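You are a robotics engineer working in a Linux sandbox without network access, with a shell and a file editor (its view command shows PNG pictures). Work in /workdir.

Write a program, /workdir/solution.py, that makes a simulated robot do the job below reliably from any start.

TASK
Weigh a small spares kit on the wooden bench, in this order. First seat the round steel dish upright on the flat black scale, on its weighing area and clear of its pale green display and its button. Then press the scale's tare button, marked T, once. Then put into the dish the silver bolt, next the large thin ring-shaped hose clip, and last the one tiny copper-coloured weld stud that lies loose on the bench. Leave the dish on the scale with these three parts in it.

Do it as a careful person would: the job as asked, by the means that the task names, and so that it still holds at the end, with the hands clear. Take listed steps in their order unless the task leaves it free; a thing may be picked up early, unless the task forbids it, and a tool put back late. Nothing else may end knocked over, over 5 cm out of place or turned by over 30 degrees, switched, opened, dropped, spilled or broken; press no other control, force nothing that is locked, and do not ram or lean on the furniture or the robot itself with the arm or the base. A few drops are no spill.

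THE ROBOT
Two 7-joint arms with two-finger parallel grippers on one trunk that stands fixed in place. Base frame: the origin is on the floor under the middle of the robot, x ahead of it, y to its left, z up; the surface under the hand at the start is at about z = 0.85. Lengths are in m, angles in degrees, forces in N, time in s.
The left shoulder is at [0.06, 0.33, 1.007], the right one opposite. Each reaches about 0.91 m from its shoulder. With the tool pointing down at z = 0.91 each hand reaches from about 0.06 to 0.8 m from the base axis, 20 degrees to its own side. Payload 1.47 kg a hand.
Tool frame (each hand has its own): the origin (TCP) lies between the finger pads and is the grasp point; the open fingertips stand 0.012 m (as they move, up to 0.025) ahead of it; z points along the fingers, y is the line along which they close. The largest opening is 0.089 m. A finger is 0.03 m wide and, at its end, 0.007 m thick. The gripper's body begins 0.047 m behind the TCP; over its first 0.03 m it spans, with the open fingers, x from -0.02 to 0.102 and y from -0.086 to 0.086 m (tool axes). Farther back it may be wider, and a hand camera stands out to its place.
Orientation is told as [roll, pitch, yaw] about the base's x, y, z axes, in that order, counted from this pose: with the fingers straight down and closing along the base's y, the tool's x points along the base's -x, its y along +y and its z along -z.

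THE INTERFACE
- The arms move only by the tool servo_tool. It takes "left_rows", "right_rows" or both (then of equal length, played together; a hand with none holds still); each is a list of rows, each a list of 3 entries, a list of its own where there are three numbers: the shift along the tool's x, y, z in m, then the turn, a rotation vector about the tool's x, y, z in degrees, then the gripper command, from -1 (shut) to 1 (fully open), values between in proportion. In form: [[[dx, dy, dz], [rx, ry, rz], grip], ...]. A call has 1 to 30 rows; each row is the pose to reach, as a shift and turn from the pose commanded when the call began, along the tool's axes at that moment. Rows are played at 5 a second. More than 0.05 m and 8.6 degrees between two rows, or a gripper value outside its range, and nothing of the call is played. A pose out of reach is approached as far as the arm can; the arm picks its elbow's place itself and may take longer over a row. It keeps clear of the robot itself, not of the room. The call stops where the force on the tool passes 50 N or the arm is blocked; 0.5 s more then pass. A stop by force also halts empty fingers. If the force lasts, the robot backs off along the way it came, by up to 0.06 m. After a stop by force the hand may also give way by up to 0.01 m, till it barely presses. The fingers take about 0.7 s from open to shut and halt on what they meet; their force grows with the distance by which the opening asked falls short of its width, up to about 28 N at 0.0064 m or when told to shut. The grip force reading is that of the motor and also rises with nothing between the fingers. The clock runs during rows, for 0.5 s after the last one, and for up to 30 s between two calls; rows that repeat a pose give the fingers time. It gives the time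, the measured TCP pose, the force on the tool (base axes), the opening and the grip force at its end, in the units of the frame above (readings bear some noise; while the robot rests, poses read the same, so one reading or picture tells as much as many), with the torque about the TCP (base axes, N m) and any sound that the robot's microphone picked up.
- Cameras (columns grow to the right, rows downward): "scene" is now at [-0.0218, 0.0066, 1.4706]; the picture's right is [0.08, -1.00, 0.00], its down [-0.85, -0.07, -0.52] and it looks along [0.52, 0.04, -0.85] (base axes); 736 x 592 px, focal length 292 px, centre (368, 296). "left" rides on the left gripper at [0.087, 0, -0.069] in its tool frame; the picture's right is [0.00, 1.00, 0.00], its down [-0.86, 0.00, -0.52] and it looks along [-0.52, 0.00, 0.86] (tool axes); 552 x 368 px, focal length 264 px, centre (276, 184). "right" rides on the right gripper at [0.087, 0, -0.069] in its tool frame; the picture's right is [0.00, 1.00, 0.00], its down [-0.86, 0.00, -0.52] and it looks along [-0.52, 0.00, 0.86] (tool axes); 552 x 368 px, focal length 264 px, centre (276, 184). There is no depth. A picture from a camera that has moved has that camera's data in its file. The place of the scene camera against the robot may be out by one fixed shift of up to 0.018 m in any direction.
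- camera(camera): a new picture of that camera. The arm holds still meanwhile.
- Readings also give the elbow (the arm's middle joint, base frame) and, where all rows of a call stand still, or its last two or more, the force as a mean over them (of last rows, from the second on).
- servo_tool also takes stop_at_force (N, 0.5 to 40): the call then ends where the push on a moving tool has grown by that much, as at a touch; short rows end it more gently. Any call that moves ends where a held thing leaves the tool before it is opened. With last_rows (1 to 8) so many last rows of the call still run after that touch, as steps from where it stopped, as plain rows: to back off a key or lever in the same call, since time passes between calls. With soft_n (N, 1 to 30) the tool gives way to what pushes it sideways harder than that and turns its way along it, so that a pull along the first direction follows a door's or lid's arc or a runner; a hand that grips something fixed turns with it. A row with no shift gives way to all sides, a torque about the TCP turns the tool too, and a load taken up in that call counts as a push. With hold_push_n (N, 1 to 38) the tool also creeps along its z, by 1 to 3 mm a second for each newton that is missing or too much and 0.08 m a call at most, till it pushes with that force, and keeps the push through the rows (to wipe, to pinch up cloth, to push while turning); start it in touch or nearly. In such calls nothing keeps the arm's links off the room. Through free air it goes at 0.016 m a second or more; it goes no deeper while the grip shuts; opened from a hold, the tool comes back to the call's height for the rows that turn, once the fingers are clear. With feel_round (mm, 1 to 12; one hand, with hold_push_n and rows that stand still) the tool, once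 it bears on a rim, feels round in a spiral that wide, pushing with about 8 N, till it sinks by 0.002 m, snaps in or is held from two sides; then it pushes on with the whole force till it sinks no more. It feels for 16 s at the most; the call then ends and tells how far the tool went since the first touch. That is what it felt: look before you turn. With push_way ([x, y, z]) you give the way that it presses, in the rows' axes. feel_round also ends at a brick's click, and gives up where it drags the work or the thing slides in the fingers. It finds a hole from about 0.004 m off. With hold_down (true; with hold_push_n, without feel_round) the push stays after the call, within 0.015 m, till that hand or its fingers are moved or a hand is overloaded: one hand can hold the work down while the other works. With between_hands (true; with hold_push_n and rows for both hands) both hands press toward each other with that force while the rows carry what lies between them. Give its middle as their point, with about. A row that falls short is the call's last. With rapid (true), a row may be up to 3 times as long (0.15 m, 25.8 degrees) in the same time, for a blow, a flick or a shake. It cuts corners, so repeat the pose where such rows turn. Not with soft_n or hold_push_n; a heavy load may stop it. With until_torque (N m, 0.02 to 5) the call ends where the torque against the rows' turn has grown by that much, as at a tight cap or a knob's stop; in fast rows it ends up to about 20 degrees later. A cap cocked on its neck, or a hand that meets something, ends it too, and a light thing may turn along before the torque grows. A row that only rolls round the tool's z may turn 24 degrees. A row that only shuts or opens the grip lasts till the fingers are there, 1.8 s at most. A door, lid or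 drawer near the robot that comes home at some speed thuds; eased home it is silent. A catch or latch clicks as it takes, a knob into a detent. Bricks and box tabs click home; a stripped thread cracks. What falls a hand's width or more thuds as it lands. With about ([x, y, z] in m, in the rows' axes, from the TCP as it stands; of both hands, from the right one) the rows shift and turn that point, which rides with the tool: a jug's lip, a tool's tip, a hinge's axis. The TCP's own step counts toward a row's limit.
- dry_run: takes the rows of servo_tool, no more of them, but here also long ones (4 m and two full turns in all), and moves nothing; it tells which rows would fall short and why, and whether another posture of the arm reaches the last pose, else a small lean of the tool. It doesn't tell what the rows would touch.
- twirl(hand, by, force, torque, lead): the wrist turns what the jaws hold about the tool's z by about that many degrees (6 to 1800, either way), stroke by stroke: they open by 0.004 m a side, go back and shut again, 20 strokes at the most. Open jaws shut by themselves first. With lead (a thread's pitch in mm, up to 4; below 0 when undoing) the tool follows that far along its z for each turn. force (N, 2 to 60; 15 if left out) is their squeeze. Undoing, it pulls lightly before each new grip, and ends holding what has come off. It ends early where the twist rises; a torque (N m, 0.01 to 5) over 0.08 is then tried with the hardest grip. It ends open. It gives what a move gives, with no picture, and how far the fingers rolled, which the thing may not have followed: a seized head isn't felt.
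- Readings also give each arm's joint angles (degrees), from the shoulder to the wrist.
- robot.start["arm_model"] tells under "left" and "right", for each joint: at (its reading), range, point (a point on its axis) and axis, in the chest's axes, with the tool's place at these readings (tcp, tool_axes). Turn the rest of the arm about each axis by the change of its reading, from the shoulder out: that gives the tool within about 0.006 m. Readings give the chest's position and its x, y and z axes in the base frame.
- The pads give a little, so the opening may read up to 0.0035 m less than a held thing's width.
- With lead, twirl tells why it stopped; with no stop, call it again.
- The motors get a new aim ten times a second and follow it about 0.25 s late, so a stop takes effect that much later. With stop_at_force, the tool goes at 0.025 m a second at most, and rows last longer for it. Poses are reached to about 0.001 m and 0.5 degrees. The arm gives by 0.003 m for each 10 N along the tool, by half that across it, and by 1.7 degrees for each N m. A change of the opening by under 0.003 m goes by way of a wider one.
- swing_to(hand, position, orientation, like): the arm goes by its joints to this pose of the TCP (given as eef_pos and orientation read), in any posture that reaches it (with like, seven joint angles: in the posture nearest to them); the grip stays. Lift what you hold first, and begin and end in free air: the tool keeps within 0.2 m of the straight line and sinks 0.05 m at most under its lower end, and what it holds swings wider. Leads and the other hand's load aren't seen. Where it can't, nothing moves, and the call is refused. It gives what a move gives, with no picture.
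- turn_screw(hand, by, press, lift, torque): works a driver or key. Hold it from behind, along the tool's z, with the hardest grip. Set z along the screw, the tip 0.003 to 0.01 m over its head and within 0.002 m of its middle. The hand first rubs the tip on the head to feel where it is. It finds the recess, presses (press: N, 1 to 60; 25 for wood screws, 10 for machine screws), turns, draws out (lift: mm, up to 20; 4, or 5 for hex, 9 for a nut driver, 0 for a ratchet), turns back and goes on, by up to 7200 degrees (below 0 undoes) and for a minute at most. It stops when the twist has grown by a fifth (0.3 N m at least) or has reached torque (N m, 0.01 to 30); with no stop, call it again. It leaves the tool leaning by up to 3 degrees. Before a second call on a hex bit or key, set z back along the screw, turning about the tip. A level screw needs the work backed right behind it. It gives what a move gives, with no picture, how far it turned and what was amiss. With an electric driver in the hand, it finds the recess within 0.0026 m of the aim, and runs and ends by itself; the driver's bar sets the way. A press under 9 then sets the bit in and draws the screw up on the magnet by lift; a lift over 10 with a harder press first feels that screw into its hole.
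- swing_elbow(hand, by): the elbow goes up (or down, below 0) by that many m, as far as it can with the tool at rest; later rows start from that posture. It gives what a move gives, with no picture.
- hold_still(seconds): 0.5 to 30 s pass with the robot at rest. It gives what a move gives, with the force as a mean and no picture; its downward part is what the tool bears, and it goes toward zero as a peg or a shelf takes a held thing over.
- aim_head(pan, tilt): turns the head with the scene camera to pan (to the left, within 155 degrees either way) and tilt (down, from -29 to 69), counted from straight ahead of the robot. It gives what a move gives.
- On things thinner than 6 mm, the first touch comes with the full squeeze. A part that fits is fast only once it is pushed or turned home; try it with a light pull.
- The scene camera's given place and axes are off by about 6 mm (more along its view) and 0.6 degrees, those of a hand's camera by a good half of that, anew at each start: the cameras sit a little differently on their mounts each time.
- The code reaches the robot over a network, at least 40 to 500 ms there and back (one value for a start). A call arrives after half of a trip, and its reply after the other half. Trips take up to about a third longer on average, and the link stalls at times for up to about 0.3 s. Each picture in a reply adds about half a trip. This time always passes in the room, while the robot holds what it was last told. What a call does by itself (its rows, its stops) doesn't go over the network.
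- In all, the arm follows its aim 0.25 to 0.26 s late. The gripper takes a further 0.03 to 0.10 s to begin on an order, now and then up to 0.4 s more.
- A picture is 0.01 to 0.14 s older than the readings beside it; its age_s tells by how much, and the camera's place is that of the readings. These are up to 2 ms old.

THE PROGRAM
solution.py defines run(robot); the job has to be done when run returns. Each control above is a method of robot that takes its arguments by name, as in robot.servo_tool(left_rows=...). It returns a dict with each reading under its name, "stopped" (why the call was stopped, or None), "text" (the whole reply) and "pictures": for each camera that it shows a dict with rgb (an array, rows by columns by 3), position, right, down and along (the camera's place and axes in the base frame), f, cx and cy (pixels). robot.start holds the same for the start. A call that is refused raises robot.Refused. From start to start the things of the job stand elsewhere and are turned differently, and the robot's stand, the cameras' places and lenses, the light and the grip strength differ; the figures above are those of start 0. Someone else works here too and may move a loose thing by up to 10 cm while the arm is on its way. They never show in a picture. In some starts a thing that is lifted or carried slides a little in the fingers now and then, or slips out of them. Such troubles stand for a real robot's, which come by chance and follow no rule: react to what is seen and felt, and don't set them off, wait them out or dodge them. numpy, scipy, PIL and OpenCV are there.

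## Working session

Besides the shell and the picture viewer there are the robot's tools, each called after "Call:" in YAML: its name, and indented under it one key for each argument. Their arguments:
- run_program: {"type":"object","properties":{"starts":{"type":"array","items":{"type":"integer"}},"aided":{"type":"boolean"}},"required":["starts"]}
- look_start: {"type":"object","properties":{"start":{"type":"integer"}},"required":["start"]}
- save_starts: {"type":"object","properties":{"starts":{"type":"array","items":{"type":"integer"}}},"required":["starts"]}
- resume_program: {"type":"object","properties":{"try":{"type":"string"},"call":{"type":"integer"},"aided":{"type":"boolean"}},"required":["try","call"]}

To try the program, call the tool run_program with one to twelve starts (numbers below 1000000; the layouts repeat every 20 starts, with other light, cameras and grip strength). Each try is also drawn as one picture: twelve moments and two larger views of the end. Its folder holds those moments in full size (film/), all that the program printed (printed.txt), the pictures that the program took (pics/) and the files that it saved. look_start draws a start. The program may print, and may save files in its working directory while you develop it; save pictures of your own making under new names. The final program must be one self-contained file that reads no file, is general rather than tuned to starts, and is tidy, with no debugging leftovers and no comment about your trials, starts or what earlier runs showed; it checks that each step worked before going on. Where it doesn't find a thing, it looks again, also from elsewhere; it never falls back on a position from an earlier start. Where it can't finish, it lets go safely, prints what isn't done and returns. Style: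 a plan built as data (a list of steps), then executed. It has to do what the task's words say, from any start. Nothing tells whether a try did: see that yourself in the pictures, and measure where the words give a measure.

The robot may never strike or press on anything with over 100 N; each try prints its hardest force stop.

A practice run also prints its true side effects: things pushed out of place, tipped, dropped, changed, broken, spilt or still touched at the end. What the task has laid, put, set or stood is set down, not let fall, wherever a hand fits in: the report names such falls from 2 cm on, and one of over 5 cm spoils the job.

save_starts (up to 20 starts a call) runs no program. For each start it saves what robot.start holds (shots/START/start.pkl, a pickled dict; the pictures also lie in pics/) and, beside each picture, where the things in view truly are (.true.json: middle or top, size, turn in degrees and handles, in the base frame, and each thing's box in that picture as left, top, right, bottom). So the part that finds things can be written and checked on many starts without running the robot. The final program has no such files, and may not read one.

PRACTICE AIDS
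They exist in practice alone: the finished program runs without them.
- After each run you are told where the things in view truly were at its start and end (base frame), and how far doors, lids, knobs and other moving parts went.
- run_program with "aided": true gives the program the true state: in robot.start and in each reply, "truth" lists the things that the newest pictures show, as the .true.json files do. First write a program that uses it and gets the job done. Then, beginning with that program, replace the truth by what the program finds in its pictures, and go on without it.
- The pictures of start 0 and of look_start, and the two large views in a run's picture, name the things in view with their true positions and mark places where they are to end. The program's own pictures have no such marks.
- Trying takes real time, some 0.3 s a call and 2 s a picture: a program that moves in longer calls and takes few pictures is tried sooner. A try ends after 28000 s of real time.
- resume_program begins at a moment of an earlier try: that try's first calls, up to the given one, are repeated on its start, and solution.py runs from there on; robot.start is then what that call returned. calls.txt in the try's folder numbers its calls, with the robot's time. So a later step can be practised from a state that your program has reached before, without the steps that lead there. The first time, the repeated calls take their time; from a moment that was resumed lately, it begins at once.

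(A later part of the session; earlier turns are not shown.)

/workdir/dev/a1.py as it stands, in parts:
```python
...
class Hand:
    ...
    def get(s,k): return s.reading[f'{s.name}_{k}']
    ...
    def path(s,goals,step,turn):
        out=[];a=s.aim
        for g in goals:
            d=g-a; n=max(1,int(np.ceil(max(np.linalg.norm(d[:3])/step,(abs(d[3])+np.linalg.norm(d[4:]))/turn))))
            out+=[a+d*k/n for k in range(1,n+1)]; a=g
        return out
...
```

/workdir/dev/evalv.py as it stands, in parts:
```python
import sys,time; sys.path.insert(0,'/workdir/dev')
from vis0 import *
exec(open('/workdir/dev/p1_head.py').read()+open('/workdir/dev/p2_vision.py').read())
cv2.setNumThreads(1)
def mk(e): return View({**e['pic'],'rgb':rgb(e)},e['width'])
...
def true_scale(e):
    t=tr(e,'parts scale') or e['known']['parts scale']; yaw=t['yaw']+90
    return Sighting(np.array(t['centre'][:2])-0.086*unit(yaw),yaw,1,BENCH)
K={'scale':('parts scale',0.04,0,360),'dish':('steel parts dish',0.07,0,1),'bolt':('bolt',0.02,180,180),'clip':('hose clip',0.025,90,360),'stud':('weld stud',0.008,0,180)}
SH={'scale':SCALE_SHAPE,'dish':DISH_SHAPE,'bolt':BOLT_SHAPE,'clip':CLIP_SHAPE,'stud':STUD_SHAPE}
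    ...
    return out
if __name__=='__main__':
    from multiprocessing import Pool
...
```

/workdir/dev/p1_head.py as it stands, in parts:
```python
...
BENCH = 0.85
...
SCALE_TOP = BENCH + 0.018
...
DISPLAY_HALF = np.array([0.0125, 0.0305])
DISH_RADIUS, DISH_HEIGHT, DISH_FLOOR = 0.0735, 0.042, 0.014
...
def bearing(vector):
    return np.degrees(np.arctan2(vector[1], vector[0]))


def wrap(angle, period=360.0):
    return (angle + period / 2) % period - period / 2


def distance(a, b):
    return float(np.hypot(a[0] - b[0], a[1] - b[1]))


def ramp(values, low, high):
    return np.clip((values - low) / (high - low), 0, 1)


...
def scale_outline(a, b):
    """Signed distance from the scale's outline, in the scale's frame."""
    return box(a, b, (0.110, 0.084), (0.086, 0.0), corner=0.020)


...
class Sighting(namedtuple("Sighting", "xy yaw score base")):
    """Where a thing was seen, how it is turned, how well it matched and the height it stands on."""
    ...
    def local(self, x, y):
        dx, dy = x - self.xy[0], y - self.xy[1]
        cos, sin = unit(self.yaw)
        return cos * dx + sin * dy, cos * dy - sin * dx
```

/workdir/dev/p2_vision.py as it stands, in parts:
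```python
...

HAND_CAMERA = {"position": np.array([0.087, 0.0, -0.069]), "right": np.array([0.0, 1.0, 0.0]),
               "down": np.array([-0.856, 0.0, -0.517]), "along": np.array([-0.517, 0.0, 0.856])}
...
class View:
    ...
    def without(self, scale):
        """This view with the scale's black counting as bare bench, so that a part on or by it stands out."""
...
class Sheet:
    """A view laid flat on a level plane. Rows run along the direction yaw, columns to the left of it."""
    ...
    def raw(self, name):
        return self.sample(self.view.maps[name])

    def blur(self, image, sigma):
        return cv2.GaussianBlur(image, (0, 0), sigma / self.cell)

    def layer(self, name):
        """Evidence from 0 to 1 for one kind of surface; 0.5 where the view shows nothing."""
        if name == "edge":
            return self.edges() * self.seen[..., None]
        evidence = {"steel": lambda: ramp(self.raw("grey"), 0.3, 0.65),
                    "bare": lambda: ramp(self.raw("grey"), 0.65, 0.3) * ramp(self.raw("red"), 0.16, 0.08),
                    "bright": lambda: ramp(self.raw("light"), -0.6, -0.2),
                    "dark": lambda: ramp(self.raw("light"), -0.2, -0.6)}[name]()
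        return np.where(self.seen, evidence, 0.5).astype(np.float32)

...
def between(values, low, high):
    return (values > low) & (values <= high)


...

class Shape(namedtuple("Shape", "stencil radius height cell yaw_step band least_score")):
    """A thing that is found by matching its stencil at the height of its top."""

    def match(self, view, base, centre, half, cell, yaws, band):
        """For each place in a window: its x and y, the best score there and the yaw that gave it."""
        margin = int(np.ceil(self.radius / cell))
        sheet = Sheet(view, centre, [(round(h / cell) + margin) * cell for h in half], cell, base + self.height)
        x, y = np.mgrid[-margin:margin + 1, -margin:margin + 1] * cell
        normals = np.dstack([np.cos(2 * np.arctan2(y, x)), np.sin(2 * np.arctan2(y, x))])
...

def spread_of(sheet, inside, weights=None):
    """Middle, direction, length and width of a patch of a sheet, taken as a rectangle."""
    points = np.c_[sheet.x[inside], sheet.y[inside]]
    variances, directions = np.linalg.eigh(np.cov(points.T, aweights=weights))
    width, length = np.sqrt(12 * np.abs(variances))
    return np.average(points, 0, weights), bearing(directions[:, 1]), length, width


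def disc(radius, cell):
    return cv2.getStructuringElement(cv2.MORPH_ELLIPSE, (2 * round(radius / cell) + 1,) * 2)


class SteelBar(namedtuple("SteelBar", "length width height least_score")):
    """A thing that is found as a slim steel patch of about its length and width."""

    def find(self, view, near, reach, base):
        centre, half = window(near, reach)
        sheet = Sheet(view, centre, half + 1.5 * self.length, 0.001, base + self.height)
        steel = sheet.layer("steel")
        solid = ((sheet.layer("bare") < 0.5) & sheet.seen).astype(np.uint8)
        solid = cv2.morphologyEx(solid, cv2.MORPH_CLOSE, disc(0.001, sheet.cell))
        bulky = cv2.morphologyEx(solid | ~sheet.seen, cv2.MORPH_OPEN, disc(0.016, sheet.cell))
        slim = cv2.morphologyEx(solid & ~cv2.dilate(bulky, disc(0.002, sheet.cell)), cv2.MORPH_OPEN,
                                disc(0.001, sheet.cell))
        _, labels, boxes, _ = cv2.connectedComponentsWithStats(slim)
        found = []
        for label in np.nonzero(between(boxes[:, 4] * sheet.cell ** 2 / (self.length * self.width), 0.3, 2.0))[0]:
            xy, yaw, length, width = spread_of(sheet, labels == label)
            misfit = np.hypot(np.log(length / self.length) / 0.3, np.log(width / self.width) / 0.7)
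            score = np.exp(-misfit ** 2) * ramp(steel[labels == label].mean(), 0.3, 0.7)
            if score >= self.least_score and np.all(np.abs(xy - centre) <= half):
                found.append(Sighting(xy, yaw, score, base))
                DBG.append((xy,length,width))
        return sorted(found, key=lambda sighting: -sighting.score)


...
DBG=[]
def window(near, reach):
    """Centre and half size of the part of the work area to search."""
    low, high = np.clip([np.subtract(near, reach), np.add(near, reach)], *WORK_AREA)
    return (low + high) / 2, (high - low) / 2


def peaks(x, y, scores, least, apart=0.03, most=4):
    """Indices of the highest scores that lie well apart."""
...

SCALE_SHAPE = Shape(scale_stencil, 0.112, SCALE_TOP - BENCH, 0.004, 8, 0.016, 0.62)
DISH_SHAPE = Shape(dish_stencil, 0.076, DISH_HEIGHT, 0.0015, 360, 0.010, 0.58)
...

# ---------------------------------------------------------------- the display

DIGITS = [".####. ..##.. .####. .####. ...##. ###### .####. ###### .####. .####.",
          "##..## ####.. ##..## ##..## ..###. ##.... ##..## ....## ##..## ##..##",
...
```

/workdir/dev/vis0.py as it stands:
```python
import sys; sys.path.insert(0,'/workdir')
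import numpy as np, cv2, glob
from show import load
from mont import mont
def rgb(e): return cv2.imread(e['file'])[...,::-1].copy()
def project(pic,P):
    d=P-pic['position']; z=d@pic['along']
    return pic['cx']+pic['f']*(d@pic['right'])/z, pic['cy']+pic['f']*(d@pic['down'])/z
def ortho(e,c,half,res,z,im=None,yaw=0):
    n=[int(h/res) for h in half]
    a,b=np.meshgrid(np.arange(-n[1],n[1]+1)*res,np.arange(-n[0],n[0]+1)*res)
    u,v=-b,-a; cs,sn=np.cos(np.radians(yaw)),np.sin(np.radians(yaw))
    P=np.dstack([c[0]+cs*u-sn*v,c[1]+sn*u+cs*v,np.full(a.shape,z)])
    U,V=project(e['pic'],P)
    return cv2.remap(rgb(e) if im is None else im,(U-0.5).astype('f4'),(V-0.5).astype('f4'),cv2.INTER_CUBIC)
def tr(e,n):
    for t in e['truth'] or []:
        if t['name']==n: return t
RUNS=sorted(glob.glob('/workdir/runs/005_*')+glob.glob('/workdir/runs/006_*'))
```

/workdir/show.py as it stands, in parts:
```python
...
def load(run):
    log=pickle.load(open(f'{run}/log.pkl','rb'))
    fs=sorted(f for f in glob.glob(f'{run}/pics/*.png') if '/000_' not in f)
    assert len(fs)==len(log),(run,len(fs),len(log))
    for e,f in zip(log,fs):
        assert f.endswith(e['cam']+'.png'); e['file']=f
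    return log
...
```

View /tmp/h.png

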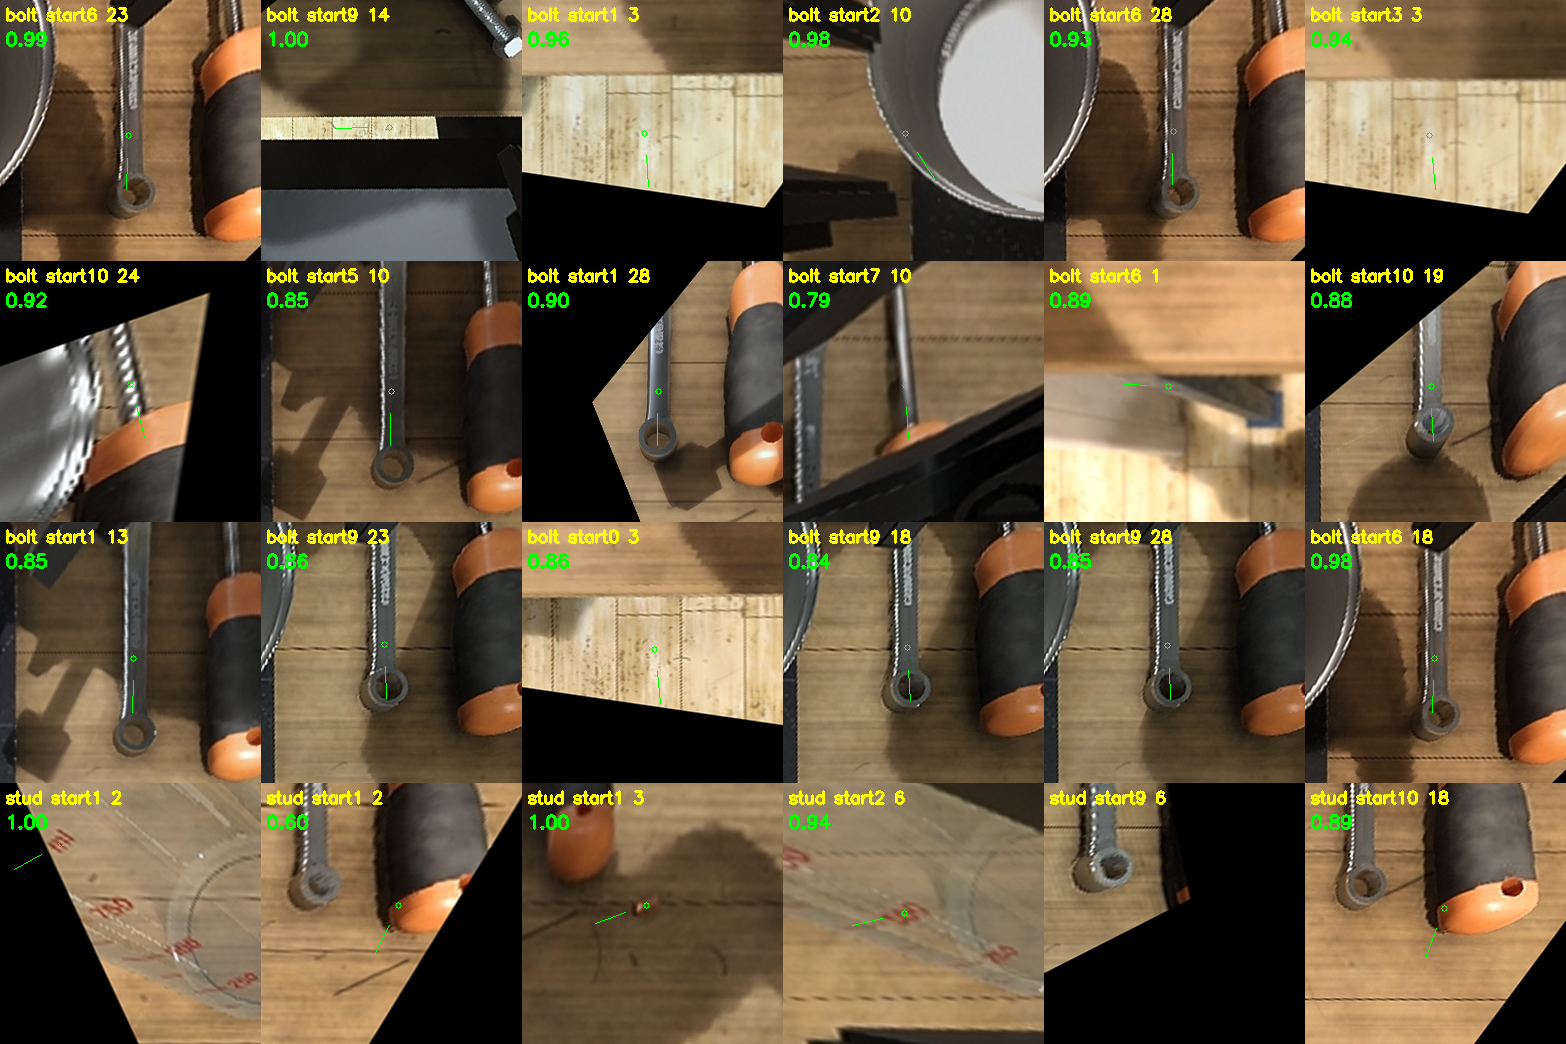

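```bash
cd /workdir && python3 - <<'E'
s=open('dev/p2_vision.py').read()
a=s.index('class SteelBar'); b=s.index('def window')
s=s[:a]+'''class SteelBar(namedtuple("SteelBar", "length width height least_score sure_score")):
    """A thing that is found as a slim steel patch of about its length and width, on bare ground."""

    def find(self, view, near, reach, base):
        centre, half = window(near, reach)
        sheet = Sheet(view, centre, half + 1.5 * self.length, 0.001, base + self.height)
        steel, bare = sheet.layer("steel"), sheet.layer("bare")
        solid = cv2.morphologyEx((bare < 0.5).astype(np.uint8), cv2.MORPH_CLOSE, sheet.disc(0.001))
        bulky = cv2.morphologyEx(solid | ~sheet.seen, cv2.MORPH_OPEN, sheet.disc(0.016))
        slim = cv2.morphologyEx(solid & ~cv2.dilate(bulky, sheet.disc(0.002)), cv2.MORPH_OPEN, sheet.disc(0.001))
        _, labels, boxes, _ = cv2.connectedComponentsWithStats(slim)
        found = []
        for label in np.nonzero(between(boxes[:, 4] * sheet.cell ** 2 / (self.length * self.width), 0.3, 2.0))[0]:
            patch = labels == label
            xy, yaw, length, width = sheet.spread(patch)
            around = (cv2.dilate(patch.astype(np.uint8), sheet.disc(0.007)) > 0) & ~patch
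            misfit = np.hypot(np.log(length / self.length) / 0.35, np.log(width / self.width) / 0.9)
            score = (np.exp(-misfit ** 2) * ramp(steel[patch].mean(), 0.3, 0.7) * ramp(bare[around].mean(), 0.5, 0.9)
                     * (1.0 if sheet.seen[around].all() else 0.55))
            if score >= self.least_score and np.all(np.abs(xy - centre) <= half):
                found.append(Sighting(xy, yaw, score, base))
        return found


class CopperSpeck(namedtuple("CopperSpeck", "height least_score sure_score")):
    """A thing that is found as a small blob, redder than the bare ground all round it."""

    def find(self, view, near, reach, base):
        centre, half = window(near, reach)
        sheet = Sheet(view, centre, half + 0.02, 0.0008, base + self.height)
        red = sheet.raw("red")
        around = between(np.hypot(*np.mgrid[-22:23, -22:23]) * sheet.cell, 0.010, 0.017).astype(np.float32)
        core = sheet.blur(red, 0.0015)
        contrast = core - cv2.dilate(core * sheet.seen, around.astype(np.uint8))
        plain = cv2.filter2D(sheet.layer("plain"), -1, around / around.sum())
        scores = np.tanh(contrast / 0.06) * ramp(plain, 0.4, 1.0) * sheet.seen
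        found = []
        for peak in peaks(sheet.x, sheet.y, scores, self.least_score):
            close = np.hypot(sheet.x - sheet.x[peak], sheet.y - sheet.y[peak]) < 0.012
            xy, yaw, _, _ = sheet.spread(close, np.maximum(red[close] - core[peak] + 0.65 * contrast[peak], 1e-9))
            found.append(Sighting(xy, yaw, scores[peak], base))
        return found


'''+s[b:]
a=s.index('def spread_of'); b=s.index('class SteelBar')
s=s[:a]+s[b:]
s=s.replace('''    def layer(self, name):''','''    def disc(self, radius):
        return cv2.getStructuringElement(cv2.MORPH_ELLIPSE, (2 * round(radius / self.cell) + 1,) * 2)

    def spread(self, patch, weights=None):
        """Middle, direction, length and width of a patch, taken as a rectangle."""
        points = np.c_[self.x[patch], self.y[patch]]
        variances, directions = np.linalg.eigh(np.cov(points.T, aweights=weights))
        width, length = np.sqrt(12 * np.abs(variances))
        return np.average(points, 0, weights), bearing(directions[:, 1]), length, width

    def layer(self, name):''')
s=s.replace('''                    "bright":''','''                    "plain": lambda: ramp(self.raw("grey"), 0.4, 0.2) * ramp(self.raw("grey"), -0.7, -0.45),
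                    "bright":''')
s=s.replace('''    points = np.c_[sheet.x[inside], sheet.y[inside]]
    spread, directions = np.linalg.eigh(np.cov(points.T))
    if np.abs(np.sqrt(3 * spread) - DISPLAY_HALF).max() > 0.0012:
        return None
    return scale._replace(xy=points.mean(0), yaw=scale.yaw + wrap(bearing(directions[:, 0]) - scale.yaw, 180))''','''    xy, yaw, length, width = sheet.spread(inside)
    if np.abs([width, length] - 2 * DISPLAY_HALF).max() > 0.0024:
        return None
    return scale._replace(xy=xy, yaw=scale.yaw + wrap(yaw + 90 - scale.yaw, 180))''')
s=s.replace("yaw_step band least_score","yaw_step band least_score sure_score")
a=s.index('SCALE_SHAPE ='); b=s.index('\n\n# ---------------------------------------------------------------- the display')
s=s[:a]+'''SCALE_SHAPE = Shape(scale_stencil, 0.112, SCALE_TOP - BENCH, 0.004, 8, 0.016, 0.62, 0.74)
DISH_SHAPE = Shape(dish_stencil, 0.076, DISH_HEIGHT, 0.0015, 360, 0.010, 0.56, 0.62)
BOLT_SHAPE = SteelBar(0.060, 0.011, 0.009, 0.3, 0.65)
CLIP_SHAPE = Shape(clip_stencil, 0.034, 0.011, 0.0012, 20, 0.006, 0.62, 0.74)
STUD_SHAPE = CopperSpeck(0.003, 0.25, 0.65)
'''+s[b:]
open('dev/p2_vision.py','w').write(s)
E
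cat > dev/evalf.py <<'E'
import sys; sys.path.insert(0,'/workdir/dev')
from evalv import *
KINDS=sys.argv[1].split(',')
def job(r):
    out=[]
    for i,e in enumerate(load(r)):
        if e['cam']=='scene' or 'held' in e['tag']: continue
        sc=true_scale(e); v=mk(e).without(sc); near=v.camera['position'][:2]+0.2*v.camera['along'][:2]
        for kind in KINDS:
            t=tr(e,K[kind][0]) or e['known'].get(K[kind][0])
            for s in SH[kind]._replace(least_score=0.15).find(v,near,0.32,BENCH):
                if scale_outline(*sc.local(*s.xy))<0.004: continue
                true=t is not None and distance(t['centre'],s.xy)<0.025
                out.append((kind,true,r.split('/')[-1],i,e['tag'],round(float(s.score),2),s.xy.round(2).tolist(),round(distance(s.xy,v.camera['position']),2),
                   distance(t['centre'],s.xy)*1000 if true else 0,abs(wrap(s.yaw-t['yaw'],180)) if true else 0))
    return out
if __name__=='__main__':
    from multiprocessing import Pool; import pickle
    R=sum(Pool(2).map(job,RUNS),[]); pickle.dump(R,open('/tmp/f.pkl','wb'))
    for kind in KINDS:
        n=K[kind][0]
        for tag in ('survey',n,n+' low'):
            X=np.array([[x[5],x[8],x[9]] for x in R if x[0]==kind and x[1] and x[4]==tag]); print(tag,len(X),np.percentile(X,[0,10,50,90,100],axis=0).T.round(2).tolist())
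        F=sorted([x for x in R if x[0]==kind and not x[1]],key=lambda x:-x[5])
        print('false',[(x[2][4:],*x[3:8]) for x in F[:10]]); print('false close',[(x[2][4:],*x[3:8]) for x in F if x[7]<0.16][:6])
E
python3 dev/evalf.py bolt,stud
```

```text
survey 22 [[0.23, 0.56, 0.94, 0.98, 0.99], [1.22, 1.61, 3.5, 6.83, 10.76], [0.01, 0.12, 2.2, 4.33, 4.86]]
bolt 11 [[0.88, 0.89, 0.97, 0.98, 0.98], [1.67, 1.8, 3.25, 5.68, 6.42], [0.05, 0.31, 1.2, 2.09, 2.11]]
bolt low 10 [[0.18, 0.45, 0.87, 0.96, 0.97], [3.2, 4.92, 6.42, 9.89, 14.77], [0.11, 0.17, 0.58, 2.75, 3.5]]
false [('start4', 43, 'lost weld stud', 0.71, [0.61, -0.24], 0.28), ('start10', 5, 'scale', 0.67, [0.56, 0.03], 0.2), ('start4', 30, 'lost hose clip', 0.67, [0.29, -0.17], 0.22), ('start5', 7, 'dish', 0.62, [0.64, 0.25], 0.36), ('start6', 1, 'survey', 0.59, [0.33, 0.34], 0.14), ('start2', 4, 'survey', 0.57, [0.82, -0.18], 0.42), ('start2', 24, 'lost hose clip', 0.55, [0.82, -0.18], 0.43), ('start6', 23, 'after hose clip', 0.54, [0.73, -0.24], 0.22), ('start6', 28, 'after weld stud', 0.54, [0.73, -0.24], 0.22), ('start6', 18, 'after bolt', 0.53, [0.73, -0.24], 0.22)]
false close [('start6', 1, 'survey', 0.59, [0.33, 0.34], 0.14), ('start1', 23, 'hose clip low', 0.52, [0.44, 0.01], 0.08), ('start1', 28, 'weld stud low', 0.46, [0.6, -0.24], 0.09), ('start2', 1, 'survey', 0.45, [0.32, 0.34], 0.13), ('start9', 14, 'bolt', 0.43, [0.3, 0.15], 0.11), ('start5', 20, 'hose clip low', 0.39, [0.38, -0.23], 0.1)]
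survey 32 [[0.34, 0.68, 0.88, 0.99, 1.0], [0.37, 0.83, 3.4, 6.12, 8.62], [0.63, 1.35, 4.28, 12.81, 65.28]]
weld stud 11 [[0.71, 0.74, 0.9, 0.98, 0.98], [1.57, 1.65, 2.52, 3.45, 3.64], [0.14, 0.22, 2.31, 4.31, 5.7]]
weld stud low 9 [[0.7, 0.72, 0.78, 0.81, 0.84], [1.06, 1.24, 2.23, 3.58, 3.62], [0.09, 0.13, 0.95, 4.67, 8.12]]
false [('start1', 3, 'survey', 0.97, [0.54, -0.34], 0.29), ('start1', 2, 'survey', 0.83, [0.56, -0.28], 0.37), ('start9', 6, 'dish', 0.77, [0.58, -0.23], 0.37), ('start4', 3, 'survey', 0.68, [0.55, 0.08], 0.39), ('start2', 23, 'lost hose clip', 0.63, [0.72, -0.18], 0.44), ('start2', 3, 'survey', 0.6, [0.72, -0.18], 0.44), ('start5', 24, 'weld stud', 0.6, [0.56, -0.34], 0.17), ('start10', 2, 'survey', 0.59, [0.58, -0.28], 0.38), ('start1', 3, 'survey', 0.58, [0.52, 0.08], 0.38), ('start4', 47, 'lost weld stud', 0.58, [0.52, -0.18], 0.16)]
false close [('start3', 13, 'dish seated', 0.54, [0.56, -0.16], 0.12), ('start5', 1, 'survey', 0.53, [0.44, 0.21], 0.15), ('start3', 2, 'survey', 0.5, [0.52, 0.07], 0.11), ('start1', 10, 'dish', 0.47, [0.45, -0.0], 0.14), ('start7', 11, 'before tare', 0.47, [0.64, 0.05], 0.1), ('start2', 28, 'after hose clip', 0.46, [0.62, -0.07], 0.09)]
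```

```bash
cd /workdir && python3 - <<'E'
import pickle,numpy as np
for s in range(20):
    d=pickle.load(open(f'shots/{s}/start.pkl','rb'))
    print(s,*[(np.round(d[h+'_eef_pos'],2).tolist(),[round(j) for j in d[h+'_joint angles']]) for h in ('left','right')])
m=d['arm_model']['left']; print(m.keys()); print([j['range'] for j in m['joints']] if 'joints' in m else m)
E
grep -l "92.3, -60.7" runs/006_*/out.txt; grep -h "dry" runs/00[56]_*/out.txt | cut -c1-230; grep -v "^{'name" runs/006_start1/out.txt | grep left | cut -c1-200 | head -12
```

```text
0 ([0.36, 0.16, 1.14], [49, -24, -14, 111, -6, 93, -144]) ([0.42, -0.18, 1.08], [73, -24, -41, 115, -15, 84, -144])
1 ([0.37, 0.58, 1.07], [-38, -15, -2, 115, 0, 80, 141]) ([0.34, -0.19, 1.16], [66, -33, -25, 111, -14, 100, -138])
2 ([0.37, 0.28, 1.13], [49, -35, -26, 118, -15, 94, -154]) ([0.38, -0.09, 1.15], [48, -14, -10, 102, -2, 92, -141])
3 ([0.37, 0.12, 1.17], [51, -16, -13, 100, -4, 96, -142]) ([0.35, -0.17, 1.1], [63, -32, -25, 121, -13, 88, -138])
4 ([0.43, 0.16, 1.07], [36, -14, -10, 114, -2, 79, -153]) ([0.36, -0.16, 1.1], [57, -28, -20, 119, -9, 87, -140])
5 ([0.41, 0.53, 1.07], [-61, -18, 27, 116, 8, 80, 143]) ([0.31, -0.24, 1.17], [64, -43, -23, 115, -16, 105, -138])
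6 ([0.38, 0.1, 1.17], [51, -14, -12, 98, -3, 96, -142]) ([0.42, -0.19, 1.07], [82, -30, -48, 118, -22, 84, -139])
7 ([0.35, 0.18, 1.15], [68, -31, -27, 112, -14, 96, -137]) ([0.42, -0.19, 1.08], [73, -24, -41, 116, -16, 83, -144])
8 ([0.41, 0.21, 1.11], [87, -34, -48, 112, -25, 93, -137]) ([0.36, -0.15, 1.17], [57, -23, -19, 104, -7, 97, -141])
9 ([0.34, 0.61, 1.12], [-34, -14, -9, 106, -2, 88, 137]) ([0.36, -0.15, 1.11], [58, -25, -20, 116, -8, 88, -140])
10 ([0.41, 0.21, 1.12], [87, -33, -47, 109, -24, 95, -137]) ([0.36, -0.16, 1.17], [70, -27, -28, 106, -12, 98, -137])
11 ([0.34, 0.19, 1.14], [49, -31, -15, 116, -8, 94, -145]) ([0.38, -0.07, 1.1], [42, -12, -3, 108, -1, 84, -141])
12 ([0.34, 0.2, 1.16], [68, -35, -26, 113, -15, 100, -137]) ([0.38, -0.08, 1.09], [42, -13, -4, 111, -1, 82, -141])
13 ([0.38, 0.07, 1.18], [36, -9, 2, 92, 0, 97, -142]) ([0.34, -0.31, 1.14], [73, -53, -35, 117, -28, 107, -139])
14 ([0.35, 0.18, 1.13], [55, -30, -19, 117, -9, 92, -142]) ([0.38, -0.08, 1.09], [43, -14, -4, 110, -1, 83, -141])
15 ([0.37, 0.12, 1.15], [40, -17, -4, 105, -1, 92, -144]) ([0.38, -0.26, 1.11], [76, -41, -40, 117, -25, 96, -140])
16 ([0.37, 0.13, 1.13], [48, -20, -12, 109, -4, 91, -143]) ([0.37, -0.14, 1.11], [58, -24, -20, 115, -8, 88, -140])
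17 ([0.37, 0.14, 1.09], [53, -24, -17, 119, -7, 84, -141]) ([0.37, -0.12, 1.13], [56, -20, -17, 109, -6, 90, -141])
18 ([0.38, 0.1, 1.09], [48, -18, -10, 114, -3, 83, -142]) ([0.37, -0.13, 1.12], [58, -22, -20, 112, -7, 89, -140])
19 ([0.35, 0.6, 1.12], [-34, -14, -7, 106, -2, 88, 139]) ([0.37, -0.12, 1.08], [58, -22, -20, 119, -7, 82, -140])
dict_keys(['at', 'range', 'point', 'axis', 'slides', 'tcp', 'tool_axes'])
{'at': [-34.41, -14.18, -7.08, 105.87, -1.73, 88.21, 138.78], 'range': [[-175.0, 175.0], [-116.0, 118.0], [-175.0, 175.0], [-3.0, 181.0], [-175.0, 175.0], [-95.0, 178.0], [-175.0, 175.0]], 'point': [[0.06, 0.33, 0.0], [0.06, 0.33, 0.0], [0.0008, 0.2894, 0.2841], [0.0388, 0.3233, 0.2968], [0.2966, 0.5523, 0.3635], [0.2966, 0.5523, 0.3635], [0.3537, 0.6023, 0.2665]], 'axis': [[0.0, 0.0, -1.0], [-0.5651, 0.825, 0.0], [0.202, 0.1384, -0.9695], [-0.6594, 0.7512, -0.0302], [-0.7518, -0.6586, 0.0313], [-0.659, 0.7522, 0.0], [0.0002, 0.0001, 1.0]], 'slides': [False, False, False, False, False, False, False], 'tcp': [0.3537, 0.6023, 0.1167], 'tool_axes': [[-1.0, 0.0001, 0.0002], [0.0001, 1.0, -0.0001], [-0.0002, -0.0001, -1.0]]}
runs/006_start1/out.txt
   dry right right hand would fall short: row 7, 8 (row 7: joint 7 at its end (1 is at the shoulder); short by 0.026 m and 119.0 degrees; another posture of the arm reaches the last pose)
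   dry left left hand would fall short: row 1, 2, 3, 4, 5, 6 (row 1: the arm would meet the robot's body; short by 0.161 m and 11.0 degrees; another posture of the arm reaches the last pose)
   dry left left hand would fall short: row 1, 2, 3, 4, 5, 6, 7 (row 1: the arm would meet the robot's body; short by 0.014 m and 1.0 degrees; another posture of the arm reaches the last pose)
   dry left left hand would fall short: row 1, 2, 3, 4, 5, 6 (row 1: joint 2, 7 at its end (1 is at the shoulder); short by 0.057 m and 1.0 degrees; another posture of the arm reaches the last pose)
   SHORT left [-0.0004 -0.0054 -0.0017  0.2348 -0.0998  0.0058] [-92.3, -60.7, 68.2, 81.6, 61.6, 113.1, 171.1]
   SHORT left [-0.0015  0.0047  0.0014 -0.3003  0.3697 -0.1825] [-99.6, -62.2, 33.1, 121.1, 32.1, 113.2, 160.9]
```

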